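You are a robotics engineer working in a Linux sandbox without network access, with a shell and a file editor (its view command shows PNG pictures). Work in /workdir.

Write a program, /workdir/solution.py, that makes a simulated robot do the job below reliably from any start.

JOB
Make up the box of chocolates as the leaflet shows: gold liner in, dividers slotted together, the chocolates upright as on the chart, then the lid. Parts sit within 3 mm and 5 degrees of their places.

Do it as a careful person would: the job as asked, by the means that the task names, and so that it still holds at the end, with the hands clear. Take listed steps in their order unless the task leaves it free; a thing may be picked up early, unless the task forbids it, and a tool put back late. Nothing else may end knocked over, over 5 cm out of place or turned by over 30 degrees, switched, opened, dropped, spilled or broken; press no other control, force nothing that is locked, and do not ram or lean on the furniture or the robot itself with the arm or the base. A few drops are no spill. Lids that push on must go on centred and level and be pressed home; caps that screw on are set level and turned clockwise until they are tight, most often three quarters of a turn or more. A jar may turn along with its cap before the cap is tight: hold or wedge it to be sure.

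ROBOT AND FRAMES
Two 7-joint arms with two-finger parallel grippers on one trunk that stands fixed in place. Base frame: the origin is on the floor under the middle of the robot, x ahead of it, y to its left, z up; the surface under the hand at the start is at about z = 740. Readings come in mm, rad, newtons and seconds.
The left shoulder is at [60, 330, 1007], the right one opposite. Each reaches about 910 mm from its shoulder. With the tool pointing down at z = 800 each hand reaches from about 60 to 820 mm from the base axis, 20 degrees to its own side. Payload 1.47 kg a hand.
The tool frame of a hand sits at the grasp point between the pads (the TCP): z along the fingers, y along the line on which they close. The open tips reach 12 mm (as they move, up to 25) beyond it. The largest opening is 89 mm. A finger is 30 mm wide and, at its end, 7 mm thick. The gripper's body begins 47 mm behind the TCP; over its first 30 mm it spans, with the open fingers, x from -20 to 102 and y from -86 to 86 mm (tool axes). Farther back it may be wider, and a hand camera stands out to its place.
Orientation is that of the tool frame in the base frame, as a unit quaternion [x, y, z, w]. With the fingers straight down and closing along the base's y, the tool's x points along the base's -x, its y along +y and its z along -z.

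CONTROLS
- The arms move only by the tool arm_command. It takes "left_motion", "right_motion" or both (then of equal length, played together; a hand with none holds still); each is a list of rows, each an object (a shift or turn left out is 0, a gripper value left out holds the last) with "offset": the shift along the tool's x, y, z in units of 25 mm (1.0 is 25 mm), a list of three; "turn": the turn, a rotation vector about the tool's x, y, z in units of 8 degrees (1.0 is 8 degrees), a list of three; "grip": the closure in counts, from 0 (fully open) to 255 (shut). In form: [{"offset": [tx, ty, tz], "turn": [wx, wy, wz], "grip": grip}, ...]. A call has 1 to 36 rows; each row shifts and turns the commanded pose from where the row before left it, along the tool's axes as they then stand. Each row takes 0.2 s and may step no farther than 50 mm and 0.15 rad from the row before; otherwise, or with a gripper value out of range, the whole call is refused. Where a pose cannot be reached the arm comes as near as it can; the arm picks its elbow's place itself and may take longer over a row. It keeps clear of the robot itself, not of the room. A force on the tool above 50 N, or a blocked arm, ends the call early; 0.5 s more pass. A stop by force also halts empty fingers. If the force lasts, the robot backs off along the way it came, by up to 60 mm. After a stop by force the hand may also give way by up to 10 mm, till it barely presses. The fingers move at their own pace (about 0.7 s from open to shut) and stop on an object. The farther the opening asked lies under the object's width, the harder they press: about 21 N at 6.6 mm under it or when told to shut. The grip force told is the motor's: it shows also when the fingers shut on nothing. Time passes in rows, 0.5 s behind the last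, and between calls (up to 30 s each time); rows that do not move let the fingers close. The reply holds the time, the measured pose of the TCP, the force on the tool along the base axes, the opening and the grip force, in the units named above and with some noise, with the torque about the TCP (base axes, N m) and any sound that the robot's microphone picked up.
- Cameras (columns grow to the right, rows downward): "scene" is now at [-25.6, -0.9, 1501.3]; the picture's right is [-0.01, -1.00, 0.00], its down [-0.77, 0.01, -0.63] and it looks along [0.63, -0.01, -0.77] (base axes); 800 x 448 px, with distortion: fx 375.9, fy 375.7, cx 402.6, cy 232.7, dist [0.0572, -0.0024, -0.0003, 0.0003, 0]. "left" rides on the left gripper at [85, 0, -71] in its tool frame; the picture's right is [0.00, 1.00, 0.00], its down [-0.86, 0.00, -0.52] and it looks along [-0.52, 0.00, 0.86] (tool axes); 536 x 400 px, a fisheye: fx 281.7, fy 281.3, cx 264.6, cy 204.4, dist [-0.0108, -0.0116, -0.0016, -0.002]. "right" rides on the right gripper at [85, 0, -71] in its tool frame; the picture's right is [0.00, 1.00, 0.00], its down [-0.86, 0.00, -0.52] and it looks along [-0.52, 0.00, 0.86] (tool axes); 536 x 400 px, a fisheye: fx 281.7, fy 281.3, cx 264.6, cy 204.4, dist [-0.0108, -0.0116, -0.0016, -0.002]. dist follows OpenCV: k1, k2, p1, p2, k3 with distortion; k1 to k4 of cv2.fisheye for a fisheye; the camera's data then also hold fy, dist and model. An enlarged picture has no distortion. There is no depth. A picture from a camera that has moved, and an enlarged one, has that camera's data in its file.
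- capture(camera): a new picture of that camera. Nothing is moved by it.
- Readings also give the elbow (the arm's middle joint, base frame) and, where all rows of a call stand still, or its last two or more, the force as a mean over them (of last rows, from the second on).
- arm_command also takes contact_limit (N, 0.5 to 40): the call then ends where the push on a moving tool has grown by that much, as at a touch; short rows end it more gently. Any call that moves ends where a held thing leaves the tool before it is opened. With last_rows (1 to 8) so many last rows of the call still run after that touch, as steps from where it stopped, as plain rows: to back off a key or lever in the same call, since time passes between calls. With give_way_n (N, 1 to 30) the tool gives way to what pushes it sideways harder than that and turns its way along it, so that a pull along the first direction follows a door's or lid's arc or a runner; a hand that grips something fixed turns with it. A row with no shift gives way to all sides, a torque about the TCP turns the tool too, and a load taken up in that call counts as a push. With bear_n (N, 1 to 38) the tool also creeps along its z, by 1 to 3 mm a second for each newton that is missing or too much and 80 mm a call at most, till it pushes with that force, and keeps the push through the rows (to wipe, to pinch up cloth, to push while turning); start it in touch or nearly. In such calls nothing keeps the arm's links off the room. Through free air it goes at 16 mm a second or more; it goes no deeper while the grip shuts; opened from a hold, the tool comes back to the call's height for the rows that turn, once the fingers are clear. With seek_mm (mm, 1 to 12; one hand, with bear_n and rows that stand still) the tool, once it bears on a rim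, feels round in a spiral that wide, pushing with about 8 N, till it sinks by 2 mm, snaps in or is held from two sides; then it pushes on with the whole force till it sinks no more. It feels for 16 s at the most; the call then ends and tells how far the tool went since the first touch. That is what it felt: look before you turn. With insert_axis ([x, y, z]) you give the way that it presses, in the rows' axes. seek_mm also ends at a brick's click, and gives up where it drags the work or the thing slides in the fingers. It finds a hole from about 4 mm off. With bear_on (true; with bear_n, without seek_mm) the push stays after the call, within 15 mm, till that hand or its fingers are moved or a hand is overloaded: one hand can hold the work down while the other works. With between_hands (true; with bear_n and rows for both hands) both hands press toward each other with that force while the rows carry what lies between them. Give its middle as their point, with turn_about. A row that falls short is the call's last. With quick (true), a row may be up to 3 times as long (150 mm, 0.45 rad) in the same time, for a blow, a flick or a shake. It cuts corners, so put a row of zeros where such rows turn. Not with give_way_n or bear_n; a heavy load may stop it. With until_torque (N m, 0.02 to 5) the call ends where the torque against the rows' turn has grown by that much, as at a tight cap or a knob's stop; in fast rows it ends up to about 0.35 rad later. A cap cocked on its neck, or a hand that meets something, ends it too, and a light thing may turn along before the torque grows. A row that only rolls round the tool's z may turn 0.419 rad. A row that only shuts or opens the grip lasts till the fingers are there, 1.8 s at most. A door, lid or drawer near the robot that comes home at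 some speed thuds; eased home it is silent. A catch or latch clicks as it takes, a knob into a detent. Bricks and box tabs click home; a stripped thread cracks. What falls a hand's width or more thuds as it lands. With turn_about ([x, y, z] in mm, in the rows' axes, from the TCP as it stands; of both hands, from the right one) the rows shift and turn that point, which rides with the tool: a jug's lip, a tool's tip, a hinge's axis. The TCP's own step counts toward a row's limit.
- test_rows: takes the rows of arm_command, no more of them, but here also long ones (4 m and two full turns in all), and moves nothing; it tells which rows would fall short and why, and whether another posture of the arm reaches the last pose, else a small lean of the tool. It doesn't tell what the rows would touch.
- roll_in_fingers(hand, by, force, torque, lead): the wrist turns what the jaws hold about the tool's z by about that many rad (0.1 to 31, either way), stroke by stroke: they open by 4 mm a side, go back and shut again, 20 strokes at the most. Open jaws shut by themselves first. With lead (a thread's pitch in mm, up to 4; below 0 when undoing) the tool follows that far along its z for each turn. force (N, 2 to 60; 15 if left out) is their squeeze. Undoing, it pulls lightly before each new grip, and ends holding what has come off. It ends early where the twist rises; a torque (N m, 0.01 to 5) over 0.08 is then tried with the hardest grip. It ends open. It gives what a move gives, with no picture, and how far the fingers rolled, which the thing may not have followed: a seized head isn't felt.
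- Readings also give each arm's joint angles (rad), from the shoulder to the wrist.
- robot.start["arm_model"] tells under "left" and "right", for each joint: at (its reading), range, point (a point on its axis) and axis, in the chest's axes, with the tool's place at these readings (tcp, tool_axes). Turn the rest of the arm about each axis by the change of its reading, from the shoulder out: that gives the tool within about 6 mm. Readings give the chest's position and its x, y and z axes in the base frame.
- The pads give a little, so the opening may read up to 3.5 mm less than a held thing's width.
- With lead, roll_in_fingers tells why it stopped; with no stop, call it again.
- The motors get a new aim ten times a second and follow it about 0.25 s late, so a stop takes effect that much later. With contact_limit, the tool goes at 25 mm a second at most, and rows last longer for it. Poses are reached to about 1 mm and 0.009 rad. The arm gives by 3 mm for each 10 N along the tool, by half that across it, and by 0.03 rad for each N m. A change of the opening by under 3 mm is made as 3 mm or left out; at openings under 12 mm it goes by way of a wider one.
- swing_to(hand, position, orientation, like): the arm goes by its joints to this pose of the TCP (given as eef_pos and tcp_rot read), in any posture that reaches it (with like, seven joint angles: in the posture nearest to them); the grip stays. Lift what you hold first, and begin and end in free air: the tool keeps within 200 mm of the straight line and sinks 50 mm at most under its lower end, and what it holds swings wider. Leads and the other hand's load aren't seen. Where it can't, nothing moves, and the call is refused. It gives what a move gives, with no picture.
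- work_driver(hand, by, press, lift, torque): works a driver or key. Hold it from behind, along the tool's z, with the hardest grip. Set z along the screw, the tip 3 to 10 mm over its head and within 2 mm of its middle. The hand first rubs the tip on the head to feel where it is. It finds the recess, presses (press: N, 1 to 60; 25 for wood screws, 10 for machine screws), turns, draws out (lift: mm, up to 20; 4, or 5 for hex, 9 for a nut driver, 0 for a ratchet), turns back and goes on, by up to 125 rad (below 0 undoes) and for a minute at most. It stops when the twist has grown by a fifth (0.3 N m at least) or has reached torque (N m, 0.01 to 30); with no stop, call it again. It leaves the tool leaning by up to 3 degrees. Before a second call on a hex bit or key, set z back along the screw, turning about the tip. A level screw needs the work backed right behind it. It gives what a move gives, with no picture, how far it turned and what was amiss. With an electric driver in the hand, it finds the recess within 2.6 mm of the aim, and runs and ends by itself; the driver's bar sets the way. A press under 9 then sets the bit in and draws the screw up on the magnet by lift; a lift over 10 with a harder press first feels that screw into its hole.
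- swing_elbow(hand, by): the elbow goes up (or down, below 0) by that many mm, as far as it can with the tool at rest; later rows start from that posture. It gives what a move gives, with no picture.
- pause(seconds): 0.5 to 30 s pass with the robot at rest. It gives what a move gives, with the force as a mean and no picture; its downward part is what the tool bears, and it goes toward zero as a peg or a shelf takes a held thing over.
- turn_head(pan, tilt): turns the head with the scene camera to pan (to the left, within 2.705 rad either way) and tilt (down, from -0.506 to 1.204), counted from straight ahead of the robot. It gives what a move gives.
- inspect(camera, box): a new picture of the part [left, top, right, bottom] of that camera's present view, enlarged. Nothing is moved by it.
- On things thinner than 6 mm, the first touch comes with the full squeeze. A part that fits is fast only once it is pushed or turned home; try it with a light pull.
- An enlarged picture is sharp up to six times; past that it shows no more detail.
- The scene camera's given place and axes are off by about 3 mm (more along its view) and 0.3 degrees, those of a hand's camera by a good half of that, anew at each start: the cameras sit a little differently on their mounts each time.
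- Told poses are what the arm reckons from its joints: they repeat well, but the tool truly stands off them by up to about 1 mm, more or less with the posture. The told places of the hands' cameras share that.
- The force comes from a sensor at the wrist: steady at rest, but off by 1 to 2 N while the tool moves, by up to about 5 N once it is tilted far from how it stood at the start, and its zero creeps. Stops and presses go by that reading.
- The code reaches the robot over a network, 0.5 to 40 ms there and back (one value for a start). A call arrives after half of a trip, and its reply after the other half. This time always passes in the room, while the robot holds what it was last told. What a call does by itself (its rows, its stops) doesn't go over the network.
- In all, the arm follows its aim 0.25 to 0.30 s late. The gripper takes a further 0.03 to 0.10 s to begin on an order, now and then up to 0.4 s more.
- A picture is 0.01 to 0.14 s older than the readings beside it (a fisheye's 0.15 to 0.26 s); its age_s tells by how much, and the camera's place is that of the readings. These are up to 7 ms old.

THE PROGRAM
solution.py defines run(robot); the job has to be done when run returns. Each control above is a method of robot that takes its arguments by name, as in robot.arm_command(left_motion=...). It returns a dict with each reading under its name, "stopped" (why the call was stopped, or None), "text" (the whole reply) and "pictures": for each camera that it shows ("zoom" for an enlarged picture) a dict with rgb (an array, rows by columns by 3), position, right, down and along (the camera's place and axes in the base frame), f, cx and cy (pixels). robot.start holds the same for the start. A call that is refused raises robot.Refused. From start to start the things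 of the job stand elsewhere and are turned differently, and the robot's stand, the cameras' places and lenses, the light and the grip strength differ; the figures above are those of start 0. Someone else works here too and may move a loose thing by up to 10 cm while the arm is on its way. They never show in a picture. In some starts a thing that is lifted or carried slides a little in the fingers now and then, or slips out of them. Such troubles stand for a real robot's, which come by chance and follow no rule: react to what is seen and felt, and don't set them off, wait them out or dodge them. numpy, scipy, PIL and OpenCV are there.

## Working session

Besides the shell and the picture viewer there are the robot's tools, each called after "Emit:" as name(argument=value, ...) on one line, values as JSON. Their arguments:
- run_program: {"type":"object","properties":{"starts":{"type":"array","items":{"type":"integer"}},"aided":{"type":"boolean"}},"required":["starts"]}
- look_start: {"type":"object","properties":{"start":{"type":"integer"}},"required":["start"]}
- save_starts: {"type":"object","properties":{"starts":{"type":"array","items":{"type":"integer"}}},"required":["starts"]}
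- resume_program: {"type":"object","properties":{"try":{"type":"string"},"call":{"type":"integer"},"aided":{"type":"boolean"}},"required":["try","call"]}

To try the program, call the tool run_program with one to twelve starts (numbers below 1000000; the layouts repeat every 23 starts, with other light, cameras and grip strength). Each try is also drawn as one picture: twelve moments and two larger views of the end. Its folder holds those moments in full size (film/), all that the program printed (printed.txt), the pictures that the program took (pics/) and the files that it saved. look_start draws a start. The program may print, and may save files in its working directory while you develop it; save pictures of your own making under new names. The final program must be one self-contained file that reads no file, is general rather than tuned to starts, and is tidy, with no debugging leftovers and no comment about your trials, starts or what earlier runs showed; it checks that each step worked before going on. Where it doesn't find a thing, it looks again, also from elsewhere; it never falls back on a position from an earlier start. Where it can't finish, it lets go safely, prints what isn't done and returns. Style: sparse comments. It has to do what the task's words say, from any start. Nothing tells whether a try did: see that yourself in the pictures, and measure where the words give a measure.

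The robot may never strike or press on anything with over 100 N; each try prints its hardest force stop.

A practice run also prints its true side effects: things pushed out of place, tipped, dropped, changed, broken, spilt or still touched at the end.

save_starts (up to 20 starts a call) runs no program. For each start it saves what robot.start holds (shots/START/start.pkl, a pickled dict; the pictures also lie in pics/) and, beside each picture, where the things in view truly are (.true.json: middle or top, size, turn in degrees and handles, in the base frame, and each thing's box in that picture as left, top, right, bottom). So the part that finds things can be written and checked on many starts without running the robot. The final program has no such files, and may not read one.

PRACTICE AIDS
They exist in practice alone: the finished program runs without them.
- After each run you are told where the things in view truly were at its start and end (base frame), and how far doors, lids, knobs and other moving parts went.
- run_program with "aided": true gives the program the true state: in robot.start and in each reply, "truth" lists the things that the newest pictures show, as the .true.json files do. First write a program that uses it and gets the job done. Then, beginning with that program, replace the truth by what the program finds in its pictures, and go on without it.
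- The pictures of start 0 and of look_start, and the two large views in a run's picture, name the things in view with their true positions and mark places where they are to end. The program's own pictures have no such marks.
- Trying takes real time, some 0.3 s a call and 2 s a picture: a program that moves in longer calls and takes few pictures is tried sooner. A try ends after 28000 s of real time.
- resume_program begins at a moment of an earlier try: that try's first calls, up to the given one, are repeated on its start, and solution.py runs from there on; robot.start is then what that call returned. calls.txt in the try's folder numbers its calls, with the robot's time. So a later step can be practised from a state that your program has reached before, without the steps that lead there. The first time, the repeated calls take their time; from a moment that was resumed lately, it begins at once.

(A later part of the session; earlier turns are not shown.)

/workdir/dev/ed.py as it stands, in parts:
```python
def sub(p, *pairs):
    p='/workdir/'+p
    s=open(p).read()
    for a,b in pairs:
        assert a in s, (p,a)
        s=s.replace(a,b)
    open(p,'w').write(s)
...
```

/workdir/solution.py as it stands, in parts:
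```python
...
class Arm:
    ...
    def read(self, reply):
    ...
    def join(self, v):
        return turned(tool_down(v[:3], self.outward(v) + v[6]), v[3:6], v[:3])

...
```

```bash
cd /workdir; sed -n 271,520p src/f_job.py
```

```text
    def delivers(self, arm, thing):
        return thing.shape is not SWEET or bool(self.free_cells(thing, arm))

    def pack_chocolate(self, sweet):
        grasp = self.pick(sweet)
        arm, upright = grasp.arm, sweet.tilt < 0.8
        free = self.free_cells(sweet, arm)
        if grasp.turn is not None or not free:
            self.set_aside(arm, grasp.turn or 0.0)
            if upright and not any(self.delivers(arm, sweet) for arm in self.arms):
                raise Trouble('there is no cell for a chocolate')
            return
        index = min(free, key=lambda i: np.linalg.norm(self.cell(i) - sweet.place))
        yaw = arm.outward(self.cell(index)) + np.clip(arm.split(arm.tool)[6], -1.6, 1.6)

        def goal(rise):
            T = tool_down([0, 0, 0], yaw)
            T[:2, 3] = (self.cell(index) - apply(T @ arm.hold, [0, 0, 0]))[:2]
            T[2, 3] = apply(self.liner.pose, CELLS[index][1] * [1, 1, 0] + LINER.hi[2] * Z)[2] + tip_reach(arm.opening) + rise
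            return T

        self.travel(arm, goal(24))
        self.see_base(arm.look(self.liner.outline(6)), 1.0)
        self.see_load(arm, arm.look(sweet.outline(14)))
        arm.go(goal(14))
        arm.trim(goal(14), [0.4, 0.4, 1.0], 0.009)
        if arm.feel(-Z, arm.tool[2, 3] - goal(1.2)[2, 3], 2.5) and arm.tool[2, 3] > goal(3.5)[2, 3]:
            raise Trouble('the chocolate met something in the box')
        self.note('release', inv(self.liner.pose @ pose(CELLS[index][1])) @ sweet.pose)
        self.let_go(arm)
        self.sweets.remove(sweet)
        sweet.pose = pose(self.cell(index))
        found = fit_chocolate(arm.look(sweet.outline(16)), sweet.place, [2.5, 2.5, 0.05], Z, 0.01)
        self.note('landed', inv(sweet.pose) @ found.pose, found.kind, found.quality)
        if found.quality < 2.2 or np.linalg.norm(found.place - sweet.place) > OFF_CENTRE:
            raise Trouble("a chocolate doesn't sit right in its cell")
        self.filled[index] = sweet

    def lift_out(self, sweet, index):
        """Takes a chocolate out of a cell, which leaves the fingers barely room; a try that fails centres it."""
        arm = self.nearest(sweet.place)
        square = round((arm.outward(sweet.place) - yaw_of(self.liner.pose)) / (np.pi / 2))

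        def goal(rise, turn):
            return tool_down(self.cell(index) + (tip_reach(26) + rise) * Z, yaw_of(self.liner.pose) + turn * np.pi / 2)

        for turn in square + np.array([0, 1, 0, -1]):
            arm.grip(24)
            self.travel(arm, goal(40, turn), 5.0)
            self.see_base(arm.look(self.liner.outline(6)), 1.5)
            arm.go(goal(16, turn))
            arm.trim(goal(16, turn), [0.3, 0.3, 1.0])
            for _ in range(3):
                arm.feel(-Z, arm.tool[2, 3] - goal(1, turn)[2, 3], 4.0, 1.0)
            if arm.tool[2, 3] < goal(5, turn)[2, 3]:
                arm.grip(27.5)
                arm.feel(-Z, arm.tool[2, 3] - goal(-2, turn)[2, 3], 10.0, 1.0)
            arm.grip(17.5)
            hold = inv(arm.tool) @ sweet.pose
            arm.play([row(-3 * Z)] * 9 + [row()])
            self.note('lift out', hold[:3, 3], arm.opening, arm.squeeze)
            if arm.opening > 19.5:
                hold[1, 3] = 0
                arm.load, arm.hold, arm.width = sweet, hold, arm.opening
                arm.grasp = Grasp(arm.tool, 24, arm.opening, 17.5, 0, turn=0.0)
                arm.grasp.arm = arm
                return
        raise Trouble("a chocolate doesn't come out of its cell")

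    def cell_of(self, sweet, within):
        return next((i for i in range(len(CELLS)) if (abs(sweet.place - self.cell(i)) < [within, within, 6]).all()), None)

    def take_stock(self):
        """Looks into every cell and, if a chocolate is missing, on and round the box. What lies wrong counts as loose."""
        yaw = yaw_of(self.box.pose) % np.pi - np.pi / 2
        views = self.look_twice(self.box.outline(12), 150, yaw, 40)
        self.see_base(views, 2.5)
        reach, fits = np.ptp(self.box.outline(), axis=0)[:2] / 2, []
        for index in range(len(CELLS)):
            fits += [fit_chocolate(views, self.cell(index), [3, 3, 0.05], Z, 0.01), fit_chocolate(views, self.cell(index), [3, 3, 1.5])]
            fits[-2].quality += 0.5
        found = distinct(fits, 2.0, views)
        self.sweets = [sweet for sweet in self.sweets if self.holder(sweet) or not self.over_box(sweet)]
        if len(found) + sum(self.doubt(sweet) < 2 for sweet in self.sweets) < len(CELLS) or self.mishaps > 2:
            views = self.look_twice(self.box.outline(50), 190, yaw, 50)
            found += [sweet for sweet in self.scan(views, self.box.middle, reach + 35)
                      if all(sweet.seen_apart(other, views) > 13 for other in found)]
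        known, self.filled, self.stock_known = self.filled, {}, True
        for sweet in found:
            index = self.cell_of(sweet, OFF_CENTRE + 1)
            self.note('stock', index, sweet.kind, sweet.place if index is None else sweet.place - self.cell(index), np.degrees(sweet.tilt), sweet.quality)
            if (index is not None and (sweet.kind == CELLS[index][0] or sweet.kind is None and index in known)
                    and sweet.tilt < 0.1 and np.linalg.norm(sweet.place - self.cell(index)) < OFF_CENTRE):
                self.filled[index] = sweet
            else:
                self.add(sweet)

    def add(self, sweet):
        self.sweets = [other for other in self.sweets if np.linalg.norm(other.place - sweet.place) > 19] + [sweet]

    def doubt(self, sweet):
        return sum(np.linalg.norm(sweet.place - place) < 20 for place in self.failed_at) + 2 * (sweet.quality < SURE)

    def search(self):
        """Goes over the table with the hands' cameras, the likely places first, till chocolates show."""
        grid = [np.array([x, y, TABLE]) for x in (370, 550, 730, 880) for y in (-500, -250, 0, 250, 500)]
        grid.sort(key=lambda place: np.linalg.norm(place - self.lost_at[:3, 3]))
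        reach = np.array([90, 125, 0])
        for place in [sweet.place for sweet in self.sweets] + [self.lost_at[:3, 3]] + grid:
            place = np.array([*place[:2], TABLE + 10])
            self.check_time()
            with contextlib.suppress(Trouble):
                views = self.look_twice(corners(place - 1.2 * reach, place + 1.2 * reach), 190, 0.0, 40)
                found = [sweet for sweet in self.scan(views, place, reach) if not self.over_box(sweet)]
                for sweet in found:
                    self.add(sweet)
                if found:
                    return found
        if not self.sweets:
            raise Trouble("the next chocolate doesn't show")
        return self.sweets

    def over_box(self, sweet):
        return (abs(apply(inv(self.box.pose), sweet.place)) < BOX.hi)[:2].all()

    def set_aside(self, arm, turn):
        """Puts a chocolate down on even ground that both arms reach, turned by so much about the fingers' axis."""
        sweet = arm.load
        spots, far = self.free_spots((34, 34), sweet)
        cost = np.linalg.norm(spots - sweet.place, axis=1) + 20 * np.maximum(far - 660, 0)
        pitch = np.arctan2(arm.grasp.tool[2, 0], -arm.grasp.tool[2, 2]) + turn
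        heights, wide = self.heights(2), self.heights(10)
        for spot in spots[np.argsort(cost)[:2000:8]]:
            for twist in (0, 0.8, -0.8, 1.6, -1.6):
                T = tool_down(spot, arm.outward(spot) + twist) @ pose(turn=pitch * Y)
                T = shifted(T, (spot - apply(T @ arm.hold, [0, 0, 0])) * [1, 1, 0])
                T = shifted(T, (1.5 - room(heights, apply(T, arm.bulk()))) * Z)
                low = apply(T @ arm.hold, [0, 0, 0])[2] - spot[2] < 21
                if low and arm.reaches(T) and room(wide, apply(T, arm.bulk())) > 0.5:
                    self.travel(arm, shifted(T, 14 * Z))
                    arm.feel(-Z, 14)
                    self.let_go(arm)
                    axis = sweet.pose[:3, 2] if sweet.tilt > 0.8 else Z
                    sweet.pose = Chocolate([*sweet.place[:2], spot[2] + HEIGHT / 2], axis).pose
                    return
        raise Trouble('there is no room to set a chocolate down')

    def reopen(self):
        """A lid that fell or jammed may have shifted the chocolates, so they are checked once more."""
        if self.lid.pose is None:
            self.look_elsewhere(self.lid)
        self.move_lid_from(self.box)
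        mishaps, self.stock_known = self.mishaps, False
        self.pack_chocolates()
        self.mishaps = mishaps

    def fit_lid(self):
        if self.mishaps and not self.holder(self.lid):
            self.reopen()
        arm = self.pick(self.lid).arm
        seat = self.lower(arm, pose((13 - BOX_FLOOR) * Z), 17.0, [0.3, 0.3, 1.0], [0.007, 0.007, 0.003])
        for force in (4, 8):
            arm.feel(-Z, 5, force, 1.0)
            self.note('pressed', inv(seat) @ self.lid.pose, arm.force)
        self.let_go(arm)
        self.confirm(arm, self.lid, seat)

    def note(self, *a):
        pass

    def next_chocolate(self):
        if self.mishaps or not self.stock_known:
            self.take_stock()
        if len(self.filled) == len(CELLS):
            return
        likely = [sweet for sweet in self.sweets if self.over_box(sweet) or self.doubt(sweet) < 2]
        sweet = min([arm.load for arm in self.arms if arm.load] or likely or self.search(),
                    key=lambda sweet: np.linalg.norm(sweet.place - self.box.place) + 100 * self.doubt(sweet))
        self.failed_at.append(sweet.place)
        if self.over_box(sweet) and not self.holder(sweet):
            self.stock_known = False
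            if self.cell_of(sweet, 14) is not None:
                self.lift_out(sweet, self.cell_of(sweet, 14))
        self.pack_chocolate(sweet)
        self.failed_at.pop()

    def pack_chocolates(self):
        for _ in range(60):
            self.attempt(self.next_chocolate)
            if len(self.filled) == len(CELLS):
                self.attempt(self.take_stock)
                if len(self.filled) == len(CELLS):
                    return
        raise Trouble("the chocolates don't come right")

    def attempt(self, step, *arguments):
        """Runs a step; after a mishap it looks at the table again and starts the step anew."""
        for count in range(14):
            self.mishaps = count
            self.check_time()
            try:
                if count:
                    self.recover()
                return step(*arguments)
            except (Trouble, self.robot.Refused) as trouble:
                self.note('TROUBLE', trouble)
                reason = str(trouble)
        raise Trouble(reason)

    def put_down(self, arm):
        """Sets down whatever the hand still holds, and takes the hand clear."""
        if arm.holds():
            with contextlib.suppress(Trouble):
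                self.lay_down(arm)
        if arm.holds():
            arm.feel(-Z, arm.tool[2, 3] - TABLE)
            self.let_go(arm)
        arm.load = None
        self.park(arm)

    def work(self):
        steps = [('finding the parts', self.attempt, self.begin), ('setting the box ready', self.attempt, self.station_box),
                 ('the liner', self.attempt, self.fit_liner),
                 *[('a ' + divider.name, self.attempt, self.fit_divider, divider, seat) for divider, seat in zip(self.dividers, DIVIDER_SEATS)],
                 ('the chocolates', self.pack_chocolates), ('the lid', self.attempt, self.fit_lid)]
        try:
            while steps:
                steps[0][1](*steps[0][2:])
                steps.pop(0)
            print('The box is made up.')
        except Trouble as trouble:
            print(f'Not done, as {trouble}:', ', '.join(step[0] for step in steps))
        for arm in sorted(self.arms, key=lambda arm: arm.load is None):
            with contextlib.suppress(Trouble, self.robot.Refused):
                self.put_down(arm)


def run(robot):
    Job(robot).work()
```

View /workdir/start0/pics/000_scene.png

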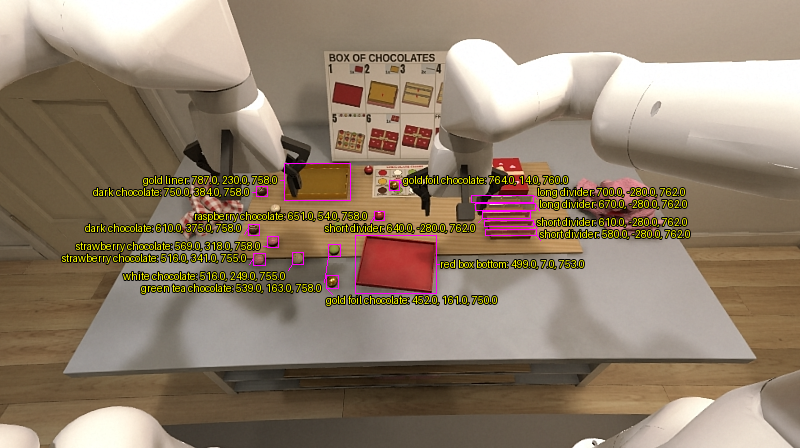

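```bash
cd /workdir; cat src/*.py | awk '{ if (length($0)>120) n++; if (length($0)>130) m++; if (length($0)>140) k++ } END {print n, m, k}'; ls runs | tail -14; ls runs/052_start167; cat runs/052_start167/printed.txt | tail -12; python3 -c "import black" ; python3 -c "import yapf"; python3 -c "import autopep8"; python3 --version
```

```text
63 15 4
051_start175
051_start176
052_start167
052_start170
052_start177
052_start178
052_start179
052_start180
052_start181
052_start182
052_start183
052_start189
052_start190
052_start191
calls.txt
film
film.png
fits
log.txt
pics
printed.txt
solution.py
survey1.pkl
survey2.pkl
survey3.pkl
Python 3.13.15Traceback (most recent call last):
  File "<string>", line 1, in <module>
    import black
ModuleNotFoundError: No module named 'black'
Traceback (most recent call last):
  File "<string>", line 1, in <module>
    import yapf
ModuleNotFoundError: No module named 'yapf'
Traceback (most recent call last):
  File "<string>", line 1, in <module>
    import autopep8
ModuleNotFoundError: No module named 'autopep8'
```

```bash
cd /workdir; for f in src/*.py; do awk -v f=$f 'length($0)>120 && !/self.note\(/ {print f":"NR": "$0}' $f; done
```

```text
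src/b_fit.py:97:         slope = np.stack([((view.project(mid + 0.01 * d) - self.uv) * normal).sum(1) for d in pivot[:3, :3].T], 1) / 0.01
src/b_fit.py:109:         self.contrast = np.linalg.norm(np.gradient(profile, axis=1), axis=2) * width / (profile.mean((1, 2))[:, None] + 30)
src/b_fit.py:139:         shape = np.linalg.cholesky(np.linalg.inv(jacobian.T @ jacobian / len(rows) / width ** 2 * 6 + np.diag(spread ** -2)))
src/b_fit.py:140:         tries = np.vstack([best, RANDOM.choice(best, count) + RANDOM.normal(size=(count, 6)) * RANDOM.random((count, 1)) @ shape.T])
src/b_fit.py:150:     levers = np.append(np.ones(3), [np.linalg.norm(np.cross(apply(offset, shape.corners), d), axis=1).max() for d in (X, Y, Z)])
src/b_fit.py:192:             again = max(fit(views, shape, first[0], np.multiply(spread, 0.5), others, moved), first, key=lambda result: result[1])
src/b_parts.py:10:     """A strip with slots in its top or (flip) bottom edge. Its short edges count thrice: they alone place it lengthwise."""
src/b_sweet.py:23:     return np.exp(-0.5 * (((colours - np.float32(middle)) / np.float32(spread)) ** 2).sum(-1)) / (15.75 * np.prod(spread))
src/b_sweet.py:93:         self.lines = np.float32(np.stack([(gx * gx - gy * gy).sum(-1) * weight, 2 * (gx * gy).sum(-1) * weight, seen], -1))
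src/b_sweet.py:98:         stripes = cv2.GaussianBlur(np.clip(ridges / 0.4 - 0.5, 0, 1) * np.clip(colours[..., 1] / 0.08 - 1, 0, 1), (0, 0), 5)
src/b_sweet.py:124:         turn, middle = [(v * self.depth / c[:, 2])[:, None] for v in (unit_complex(a[:, 0] + 1j * a[:, 1]), c[:, 0] + 1j * c[:, 1])]
src/b_sweet.py:127:         colour = np.where(index[:, None] < 30, front[:, 2:] + (whole - front)[:, :1], front[:, 1:2] + (whole - front)[:, 2:])
src/b_sweet.py:144:     patches = [Patch(view, centre) for view in views if view.inside(view.project(centre), -15 * view.f / view.local(centre)[2])]
src/b_table.py:106:         spots = np.stack(np.meshgrid(*[np.linspace(shape.lo[i], shape.hi[i], 25) for i in (0, 1)], 0), -1).reshape(-1, 3)
src/b_table.py:124:         point, yaw, score = match(image * self.open * ~self.covered(beside), pattern, 132, np.radians(np.arange(0, 180, 3)))
src/b_table.py:139:         point, yaw, score = match(pink * self.open * ~self.covered(beside), barred(count), 92, np.radians(np.arange(0, 180, 3)))
src/b_table.py:141:         T = min((pose(point, turn * Z) for turn in (yaw, yaw + np.pi)), key=lambda T: self.yellow[cells(apply(T, line))].mean())
src/b_table.py:155:         change = change / (change + 0.06) * self.open * ~self.covered([gone], 4) * (np.linalg.norm(MAP - near, axis=-1) < 330)
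src/b_table.py:170:             like = np.exp(-0.5 * (((self.colours[..., :2] + 0.05 - middle[:2]) / np.add(spread[:2], 0.08)) ** 2).sum(-1))
src/b_table.py:171:             like = smooth(like * (dark if kind == 'dark' else band(light, -0.05 if kind == 'white' else -0.6, 2, 0.4)), 6)
src/b_vstrip.py:10:         return np.float32(band(red - yellow, 0.24, 1.4, 0.1) * band(red, 0.1, 1.05, 0.1) * band(yellow, -0.6, 0.08, 0.08))
src/b_vstrip.py:17:     """Lines in space, round a pose and turned from it by up to sweep, that have the divider's colour in all pictures."""
src/b_vstrip.py:52:     return [pose(spots[:14].mean(0), (line[3] + yaw_of(near)) * Z) @ pose(turn=-line[4] * Y) for line, spots in zip(best, points(best))]
src/b_vstrip.py:88:     """The pose of a divider that is none of those at the poses taken, and how sure it is; None if nothing is like one."""
src/b_vstrip.py:92:             patch = cv2.fillConvexPoly(np.zeros(image.shape, np.uint8), cv2.convexHull(np.int32(np.rint(outline))), 1) > 0
src/c_arm.py:145:             aside = off * np.array([1.7, 1.7, 1.7, 0.014, 0.014, 0.014]) * (abs(miss) < 2 * np.array([1, 1, 1, 0.009, 0.009, 0.009]))
src/c_arm.py:178:         first, last = np.maximum(centre - [235, 190], 0), np.minimum(centre + [235, 175], self.camera['rgb'].shape[1::-1])
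src/d_grasp.py:19:         return room(heights, apply(self.tool, hand_points(round(self.width)))) > min(opened, 2 * self.sink) - 0.7 * self.sink
src/d_grasp.py:45:     """By its faces at the top edge of a divider, where the fingers will find room in the box and the camera sees an end."""
src/d_grasp.py:92:                 yield Grasp(pinch(rim, heading(yaw), 0, 26, 4.5, aside), opening, 26.5, 23, crooked + 8 - opening / 10, turn=0.0)
src/d_grasp.py:95:                     yield Grasp(pinch(rim + rise * Z, heading(yaw), pitch, 26, low), 42, 26.5, 23, crooked + 2 * pitch + rise, turn=0.0)
src/d_grasp.py:100:             yield Grasp(pinch(sweet.place, heading(yaw), 0, 26, 3.5, aside), 36, width, 18, 30 + abs(aside) / 9, turn=0.0)
src/d_grasp.py:110:                     yield Grasp(pinch(rim + rise * Z, heading(yaw), first, 26, low, aside), 42, 26.5, 22, cost + rise, turn=last - first)
src/e_place.py:22:         self.dividers = [Thing(shape, None, name + ' divider') for shape, name in 2 * [(LONG, 'long')] + 3 * [(SHORT, 'short')]]
src/e_place.py:72:         """Pictures of these points from about that far beyond the TCP, that far to its side and well apart from earlier ones."""
src/e_place.py:79:                 T = tool_down(middle, yaw + turn) @ pose(turn=pitch * Y) @ pose([0.32 * far - 62 - aside / 3, side * aside, -far])
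src/e_place.py:80:                 apart = all(abs((view.place - apply(T, arm.mount[:3, 3])) @ heading(yaw + np.pi / 2)) > aside for view in earlier)
src/e_place.py:185:         return distinct([sweet for sweet, rise in zip(fits, rises) if rise > (6.5 if sweet.quality > 2.6 else 30)], 2.0, views)
src/e_place.py:238:         T, quality = sure_fit(views, thing.shape, thing.pose, spread, self.covers(thing), pose(thing.place, yaw_of(thing.pose) * Z))
src/e_place.py:252:         return np.clip(self.mishaps - 1, 0, 3) * np.sin(2.4 * self.mishaps + 2 * yaw_of(grasp.tool) + grasp.tool[:2, 3].sum() / 30)
src/e_place.py:391:                 spread = [3.0, 0.15, 1.0, 0.002, 0.005, 0.002] if arm.opening < 6 else [1.5, 0.2, 0.7, 0.04, 0.02, 0.002]
src/f_job.py:117:         self.liner.pose = pose([*self.liner.place[:2], seat[2, 3]], yaw_of(self.liner.pose) * Z) if self.is_level(self.box) else self.liner.pose
src/f_job.py:120:         """Finds a divider that has strayed: where the table has changed since it stood in the rack, else on its way to the box."""
src/f_job.py:122:         last = (0.7, self.lost_at) if divider.pose is None else (1.0, pose(divider.middle - 9 * Z, yaw_of(divider.pose) * Z))
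src/f_job.py:129:         places += [(0, shifted(gone.pose, share * (self.box.place - gone.place)), np.pi / 2) for share in (0.25, 0.6, 1)]
src/f_job.py:152:         """Where the fingers have no room beside a lying divider, they press on it and slide it; returns whether they did."""
src/f_job.py:157:         shifts = [a * along + b * np.cross(Z, along) for a in (0, -30, 30, -60, 60) for b in (0, -8, 8, -16, 16, -30, 30)]
src/f_job.py:162:                     grasp.cost < (11 if shift.any() else 16) and arm.reaches(grasp.tool) and grasp.has_room(wide) for grasp in grasps):
src/f_job.py:168:                 if arm.reaches(T) and min(room(tight, apply(T, hand_points(0)) + shift * share) for share in (0, 1)) > 0:
src/f_job.py:188:             clear = min(hand.query(apply(grasp.tool @ step, hand_points(20)))[0].min() for step in APPROACH + [np.eye(4)])
src/f_job.py:193:                 if all(arm.reaches(tool) and arm.sign * tool[1, 2] < -0.3 and tool[2, 2] < 0.3 for arm, tool in tools.items()):
src/f_job.py:195:                     options.append((grasp.cost + max(15 - clear, 0) / 3 + rise / 30 + 2 * twist, len(options), tools, grasp))
src/f_job.py:199:             if giver.can_go(*self.route(giver, tools[giver])) and taker.can_go(*self.route(taker, first), *rest, tools[taker]):
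src/f_job.py:268:                 if kind == sweet.kind and index not in self.filled and arm.stretch(tool_down(self.cell(index) + 45 * Z, 0)) < 632
src/f_job.py:289:             T[2, 3] = apply(self.liner.pose, CELLS[index][1] * [1, 1, 0] + LINER.hi[2] * Z)[2] + tip_reach(arm.opening) + rise
src/f_job.py:341:         return next((i for i in range(len(CELLS)) if (abs(sweet.place - self.cell(i)) < [within, within, 6]).all()), None)
src/f_job.py:344:         """Looks into every cell and, if a chocolate is missing, on and round the box. What lies wrong counts as loose."""
src/f_job.py:350:             fits += [fit_chocolate(views, self.cell(index), [3, 3, 0.05], Z, 0.01), fit_chocolate(views, self.cell(index), [3, 3, 1.5])]
src/f_job.py:492:         steps = [('finding the parts', self.attempt, self.begin), ('setting the box ready', self.attempt, self.station_box),
src/f_job.py:494:                  *[('a ' + divider.name, self.attempt, self.fit_divider, divider, seat) for divider, seat in zip(self.dividers, DIVIDER_SEATS)],
```

```bash
cd /workdir; cat > dev/unused.py <<'E'
import ast, sys, collections
src = open(sys.argv[1]).read(); t = ast.parse(src)
loads = collections.Counter(); attrs = collections.Counter()
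for n in ast.walk(t):
    if isinstance(n, ast.Name) and isinstance(n.ctx, ast.Load): loads[n.id] += 1
    if isinstance(n, ast.Attribute) and isinstance(n.ctx, ast.Load): attrs[n.attr] += 1
for n in t.body:
    if isinstance(n, (ast.FunctionDef, ast.ClassDef)) and not loads[n.name]: print('unused', n.name)
    if isinstance(n, ast.Assign):
        for x in ast.walk(n.targets[0]):
            if isinstance(x, ast.Name) and not loads[x.id]: print('unused const', x.id)
    if isinstance(n, (ast.Import, ast.ImportFrom)):
        for a in n.names:
            if not loads[a.asname or a.name]: print('unused import', a.name)
    if isinstance(n, ast.ClassDef):
        for m in n.body:
            if isinstance(m, ast.FunctionDef) and not m.name.startswith('__') and not attrs[m.name]: print('unused method', n.name, m.name)
for n in ast.walk(t):
    if isinstance(n, ast.Attribute) and isinstance(n.ctx, ast.Store) and not attrs[n.attr]: print('unused attr', n.attr, n.lineno)
    if isinstance(n, ast.FunctionDef):
        l = {x.id for x in ast.walk(n) if isinstance(x, ast.Name) and isinstance(x.ctx, ast.Load)}
        s = {x.id for x in ast.walk(n) if isinstance(x, ast.Name) and isinstance(x.ctx, ast.Store)} | {a.arg for a in n.args.args}
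        for v in s - l - {'_', 'self'}: print('unused local', n.name, v)
import builtins
defined = {x.id for x in ast.walk(t) if isinstance(x, ast.Name) and isinstance(x.ctx, ast.Store)} | {x.name for x in ast.walk(t) if isinstance(x, (ast.FunctionDef, ast.ClassDef, ast.ExceptHandler))} | {x.arg for x in ast.walk(t) if isinstance(x, ast.arg)} | {a.asname or a.name for x in ast.walk(t) if isinstance(x, (ast.Import, ast.ImportFrom)) for a in x.names} | set(dir(builtins))
print('undefined', set(loads) - defined)
E
cat > final.sh <<'E'
#!/bin/bash
cd /workdir; python3 - <<'P'
import glob, re, ast
s = ''.join(open(f).read() for f in sorted(glob.glob('src/*.py')))
s = re.sub(r'    def note\(self, \*a\):\n        pass\n\n', '', s)
s = re.sub(r'^ *self\.note\(.*\n', '', s, flags=re.M)
ast.parse(s); open('solution.py', 'w').write(s)
P
python3 dev/unused.py solution.py; grep -c note solution.py; wc solution.py
E
chmod +x final.sh; ./final.sh; ls src; cat dev/ed.py
```

```text
unused method Shape distance
unused method Survey on_map
unused local delivers thing
unused local delivers arm
unused attr squeeze 975
unused attr force 976
undefined set()
0
  2145  13853 110284 solution.py
a_geom.py
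b_fit.py
b_parts.py
b_sweet.py
b_table.py
b_vstrip.py
c_arm.py
d_grasp.py
e_place.py
f_job.py
def sub(p, *pairs):
    p='/workdir/'+p
    s=open(p).read()
    for a,b in pairs:
        assert a in s, (p,a)
        s=s.replace(a,b)
    open(p,'w').write(s)
def between(p,a,b,new):
    p='/workdir/'+p
    s=open(p).read(); i=s.index(a); j=s.index(b,i) if b else len(s)
    open(p,'w').write(s[:i]+new+s[j:])
```

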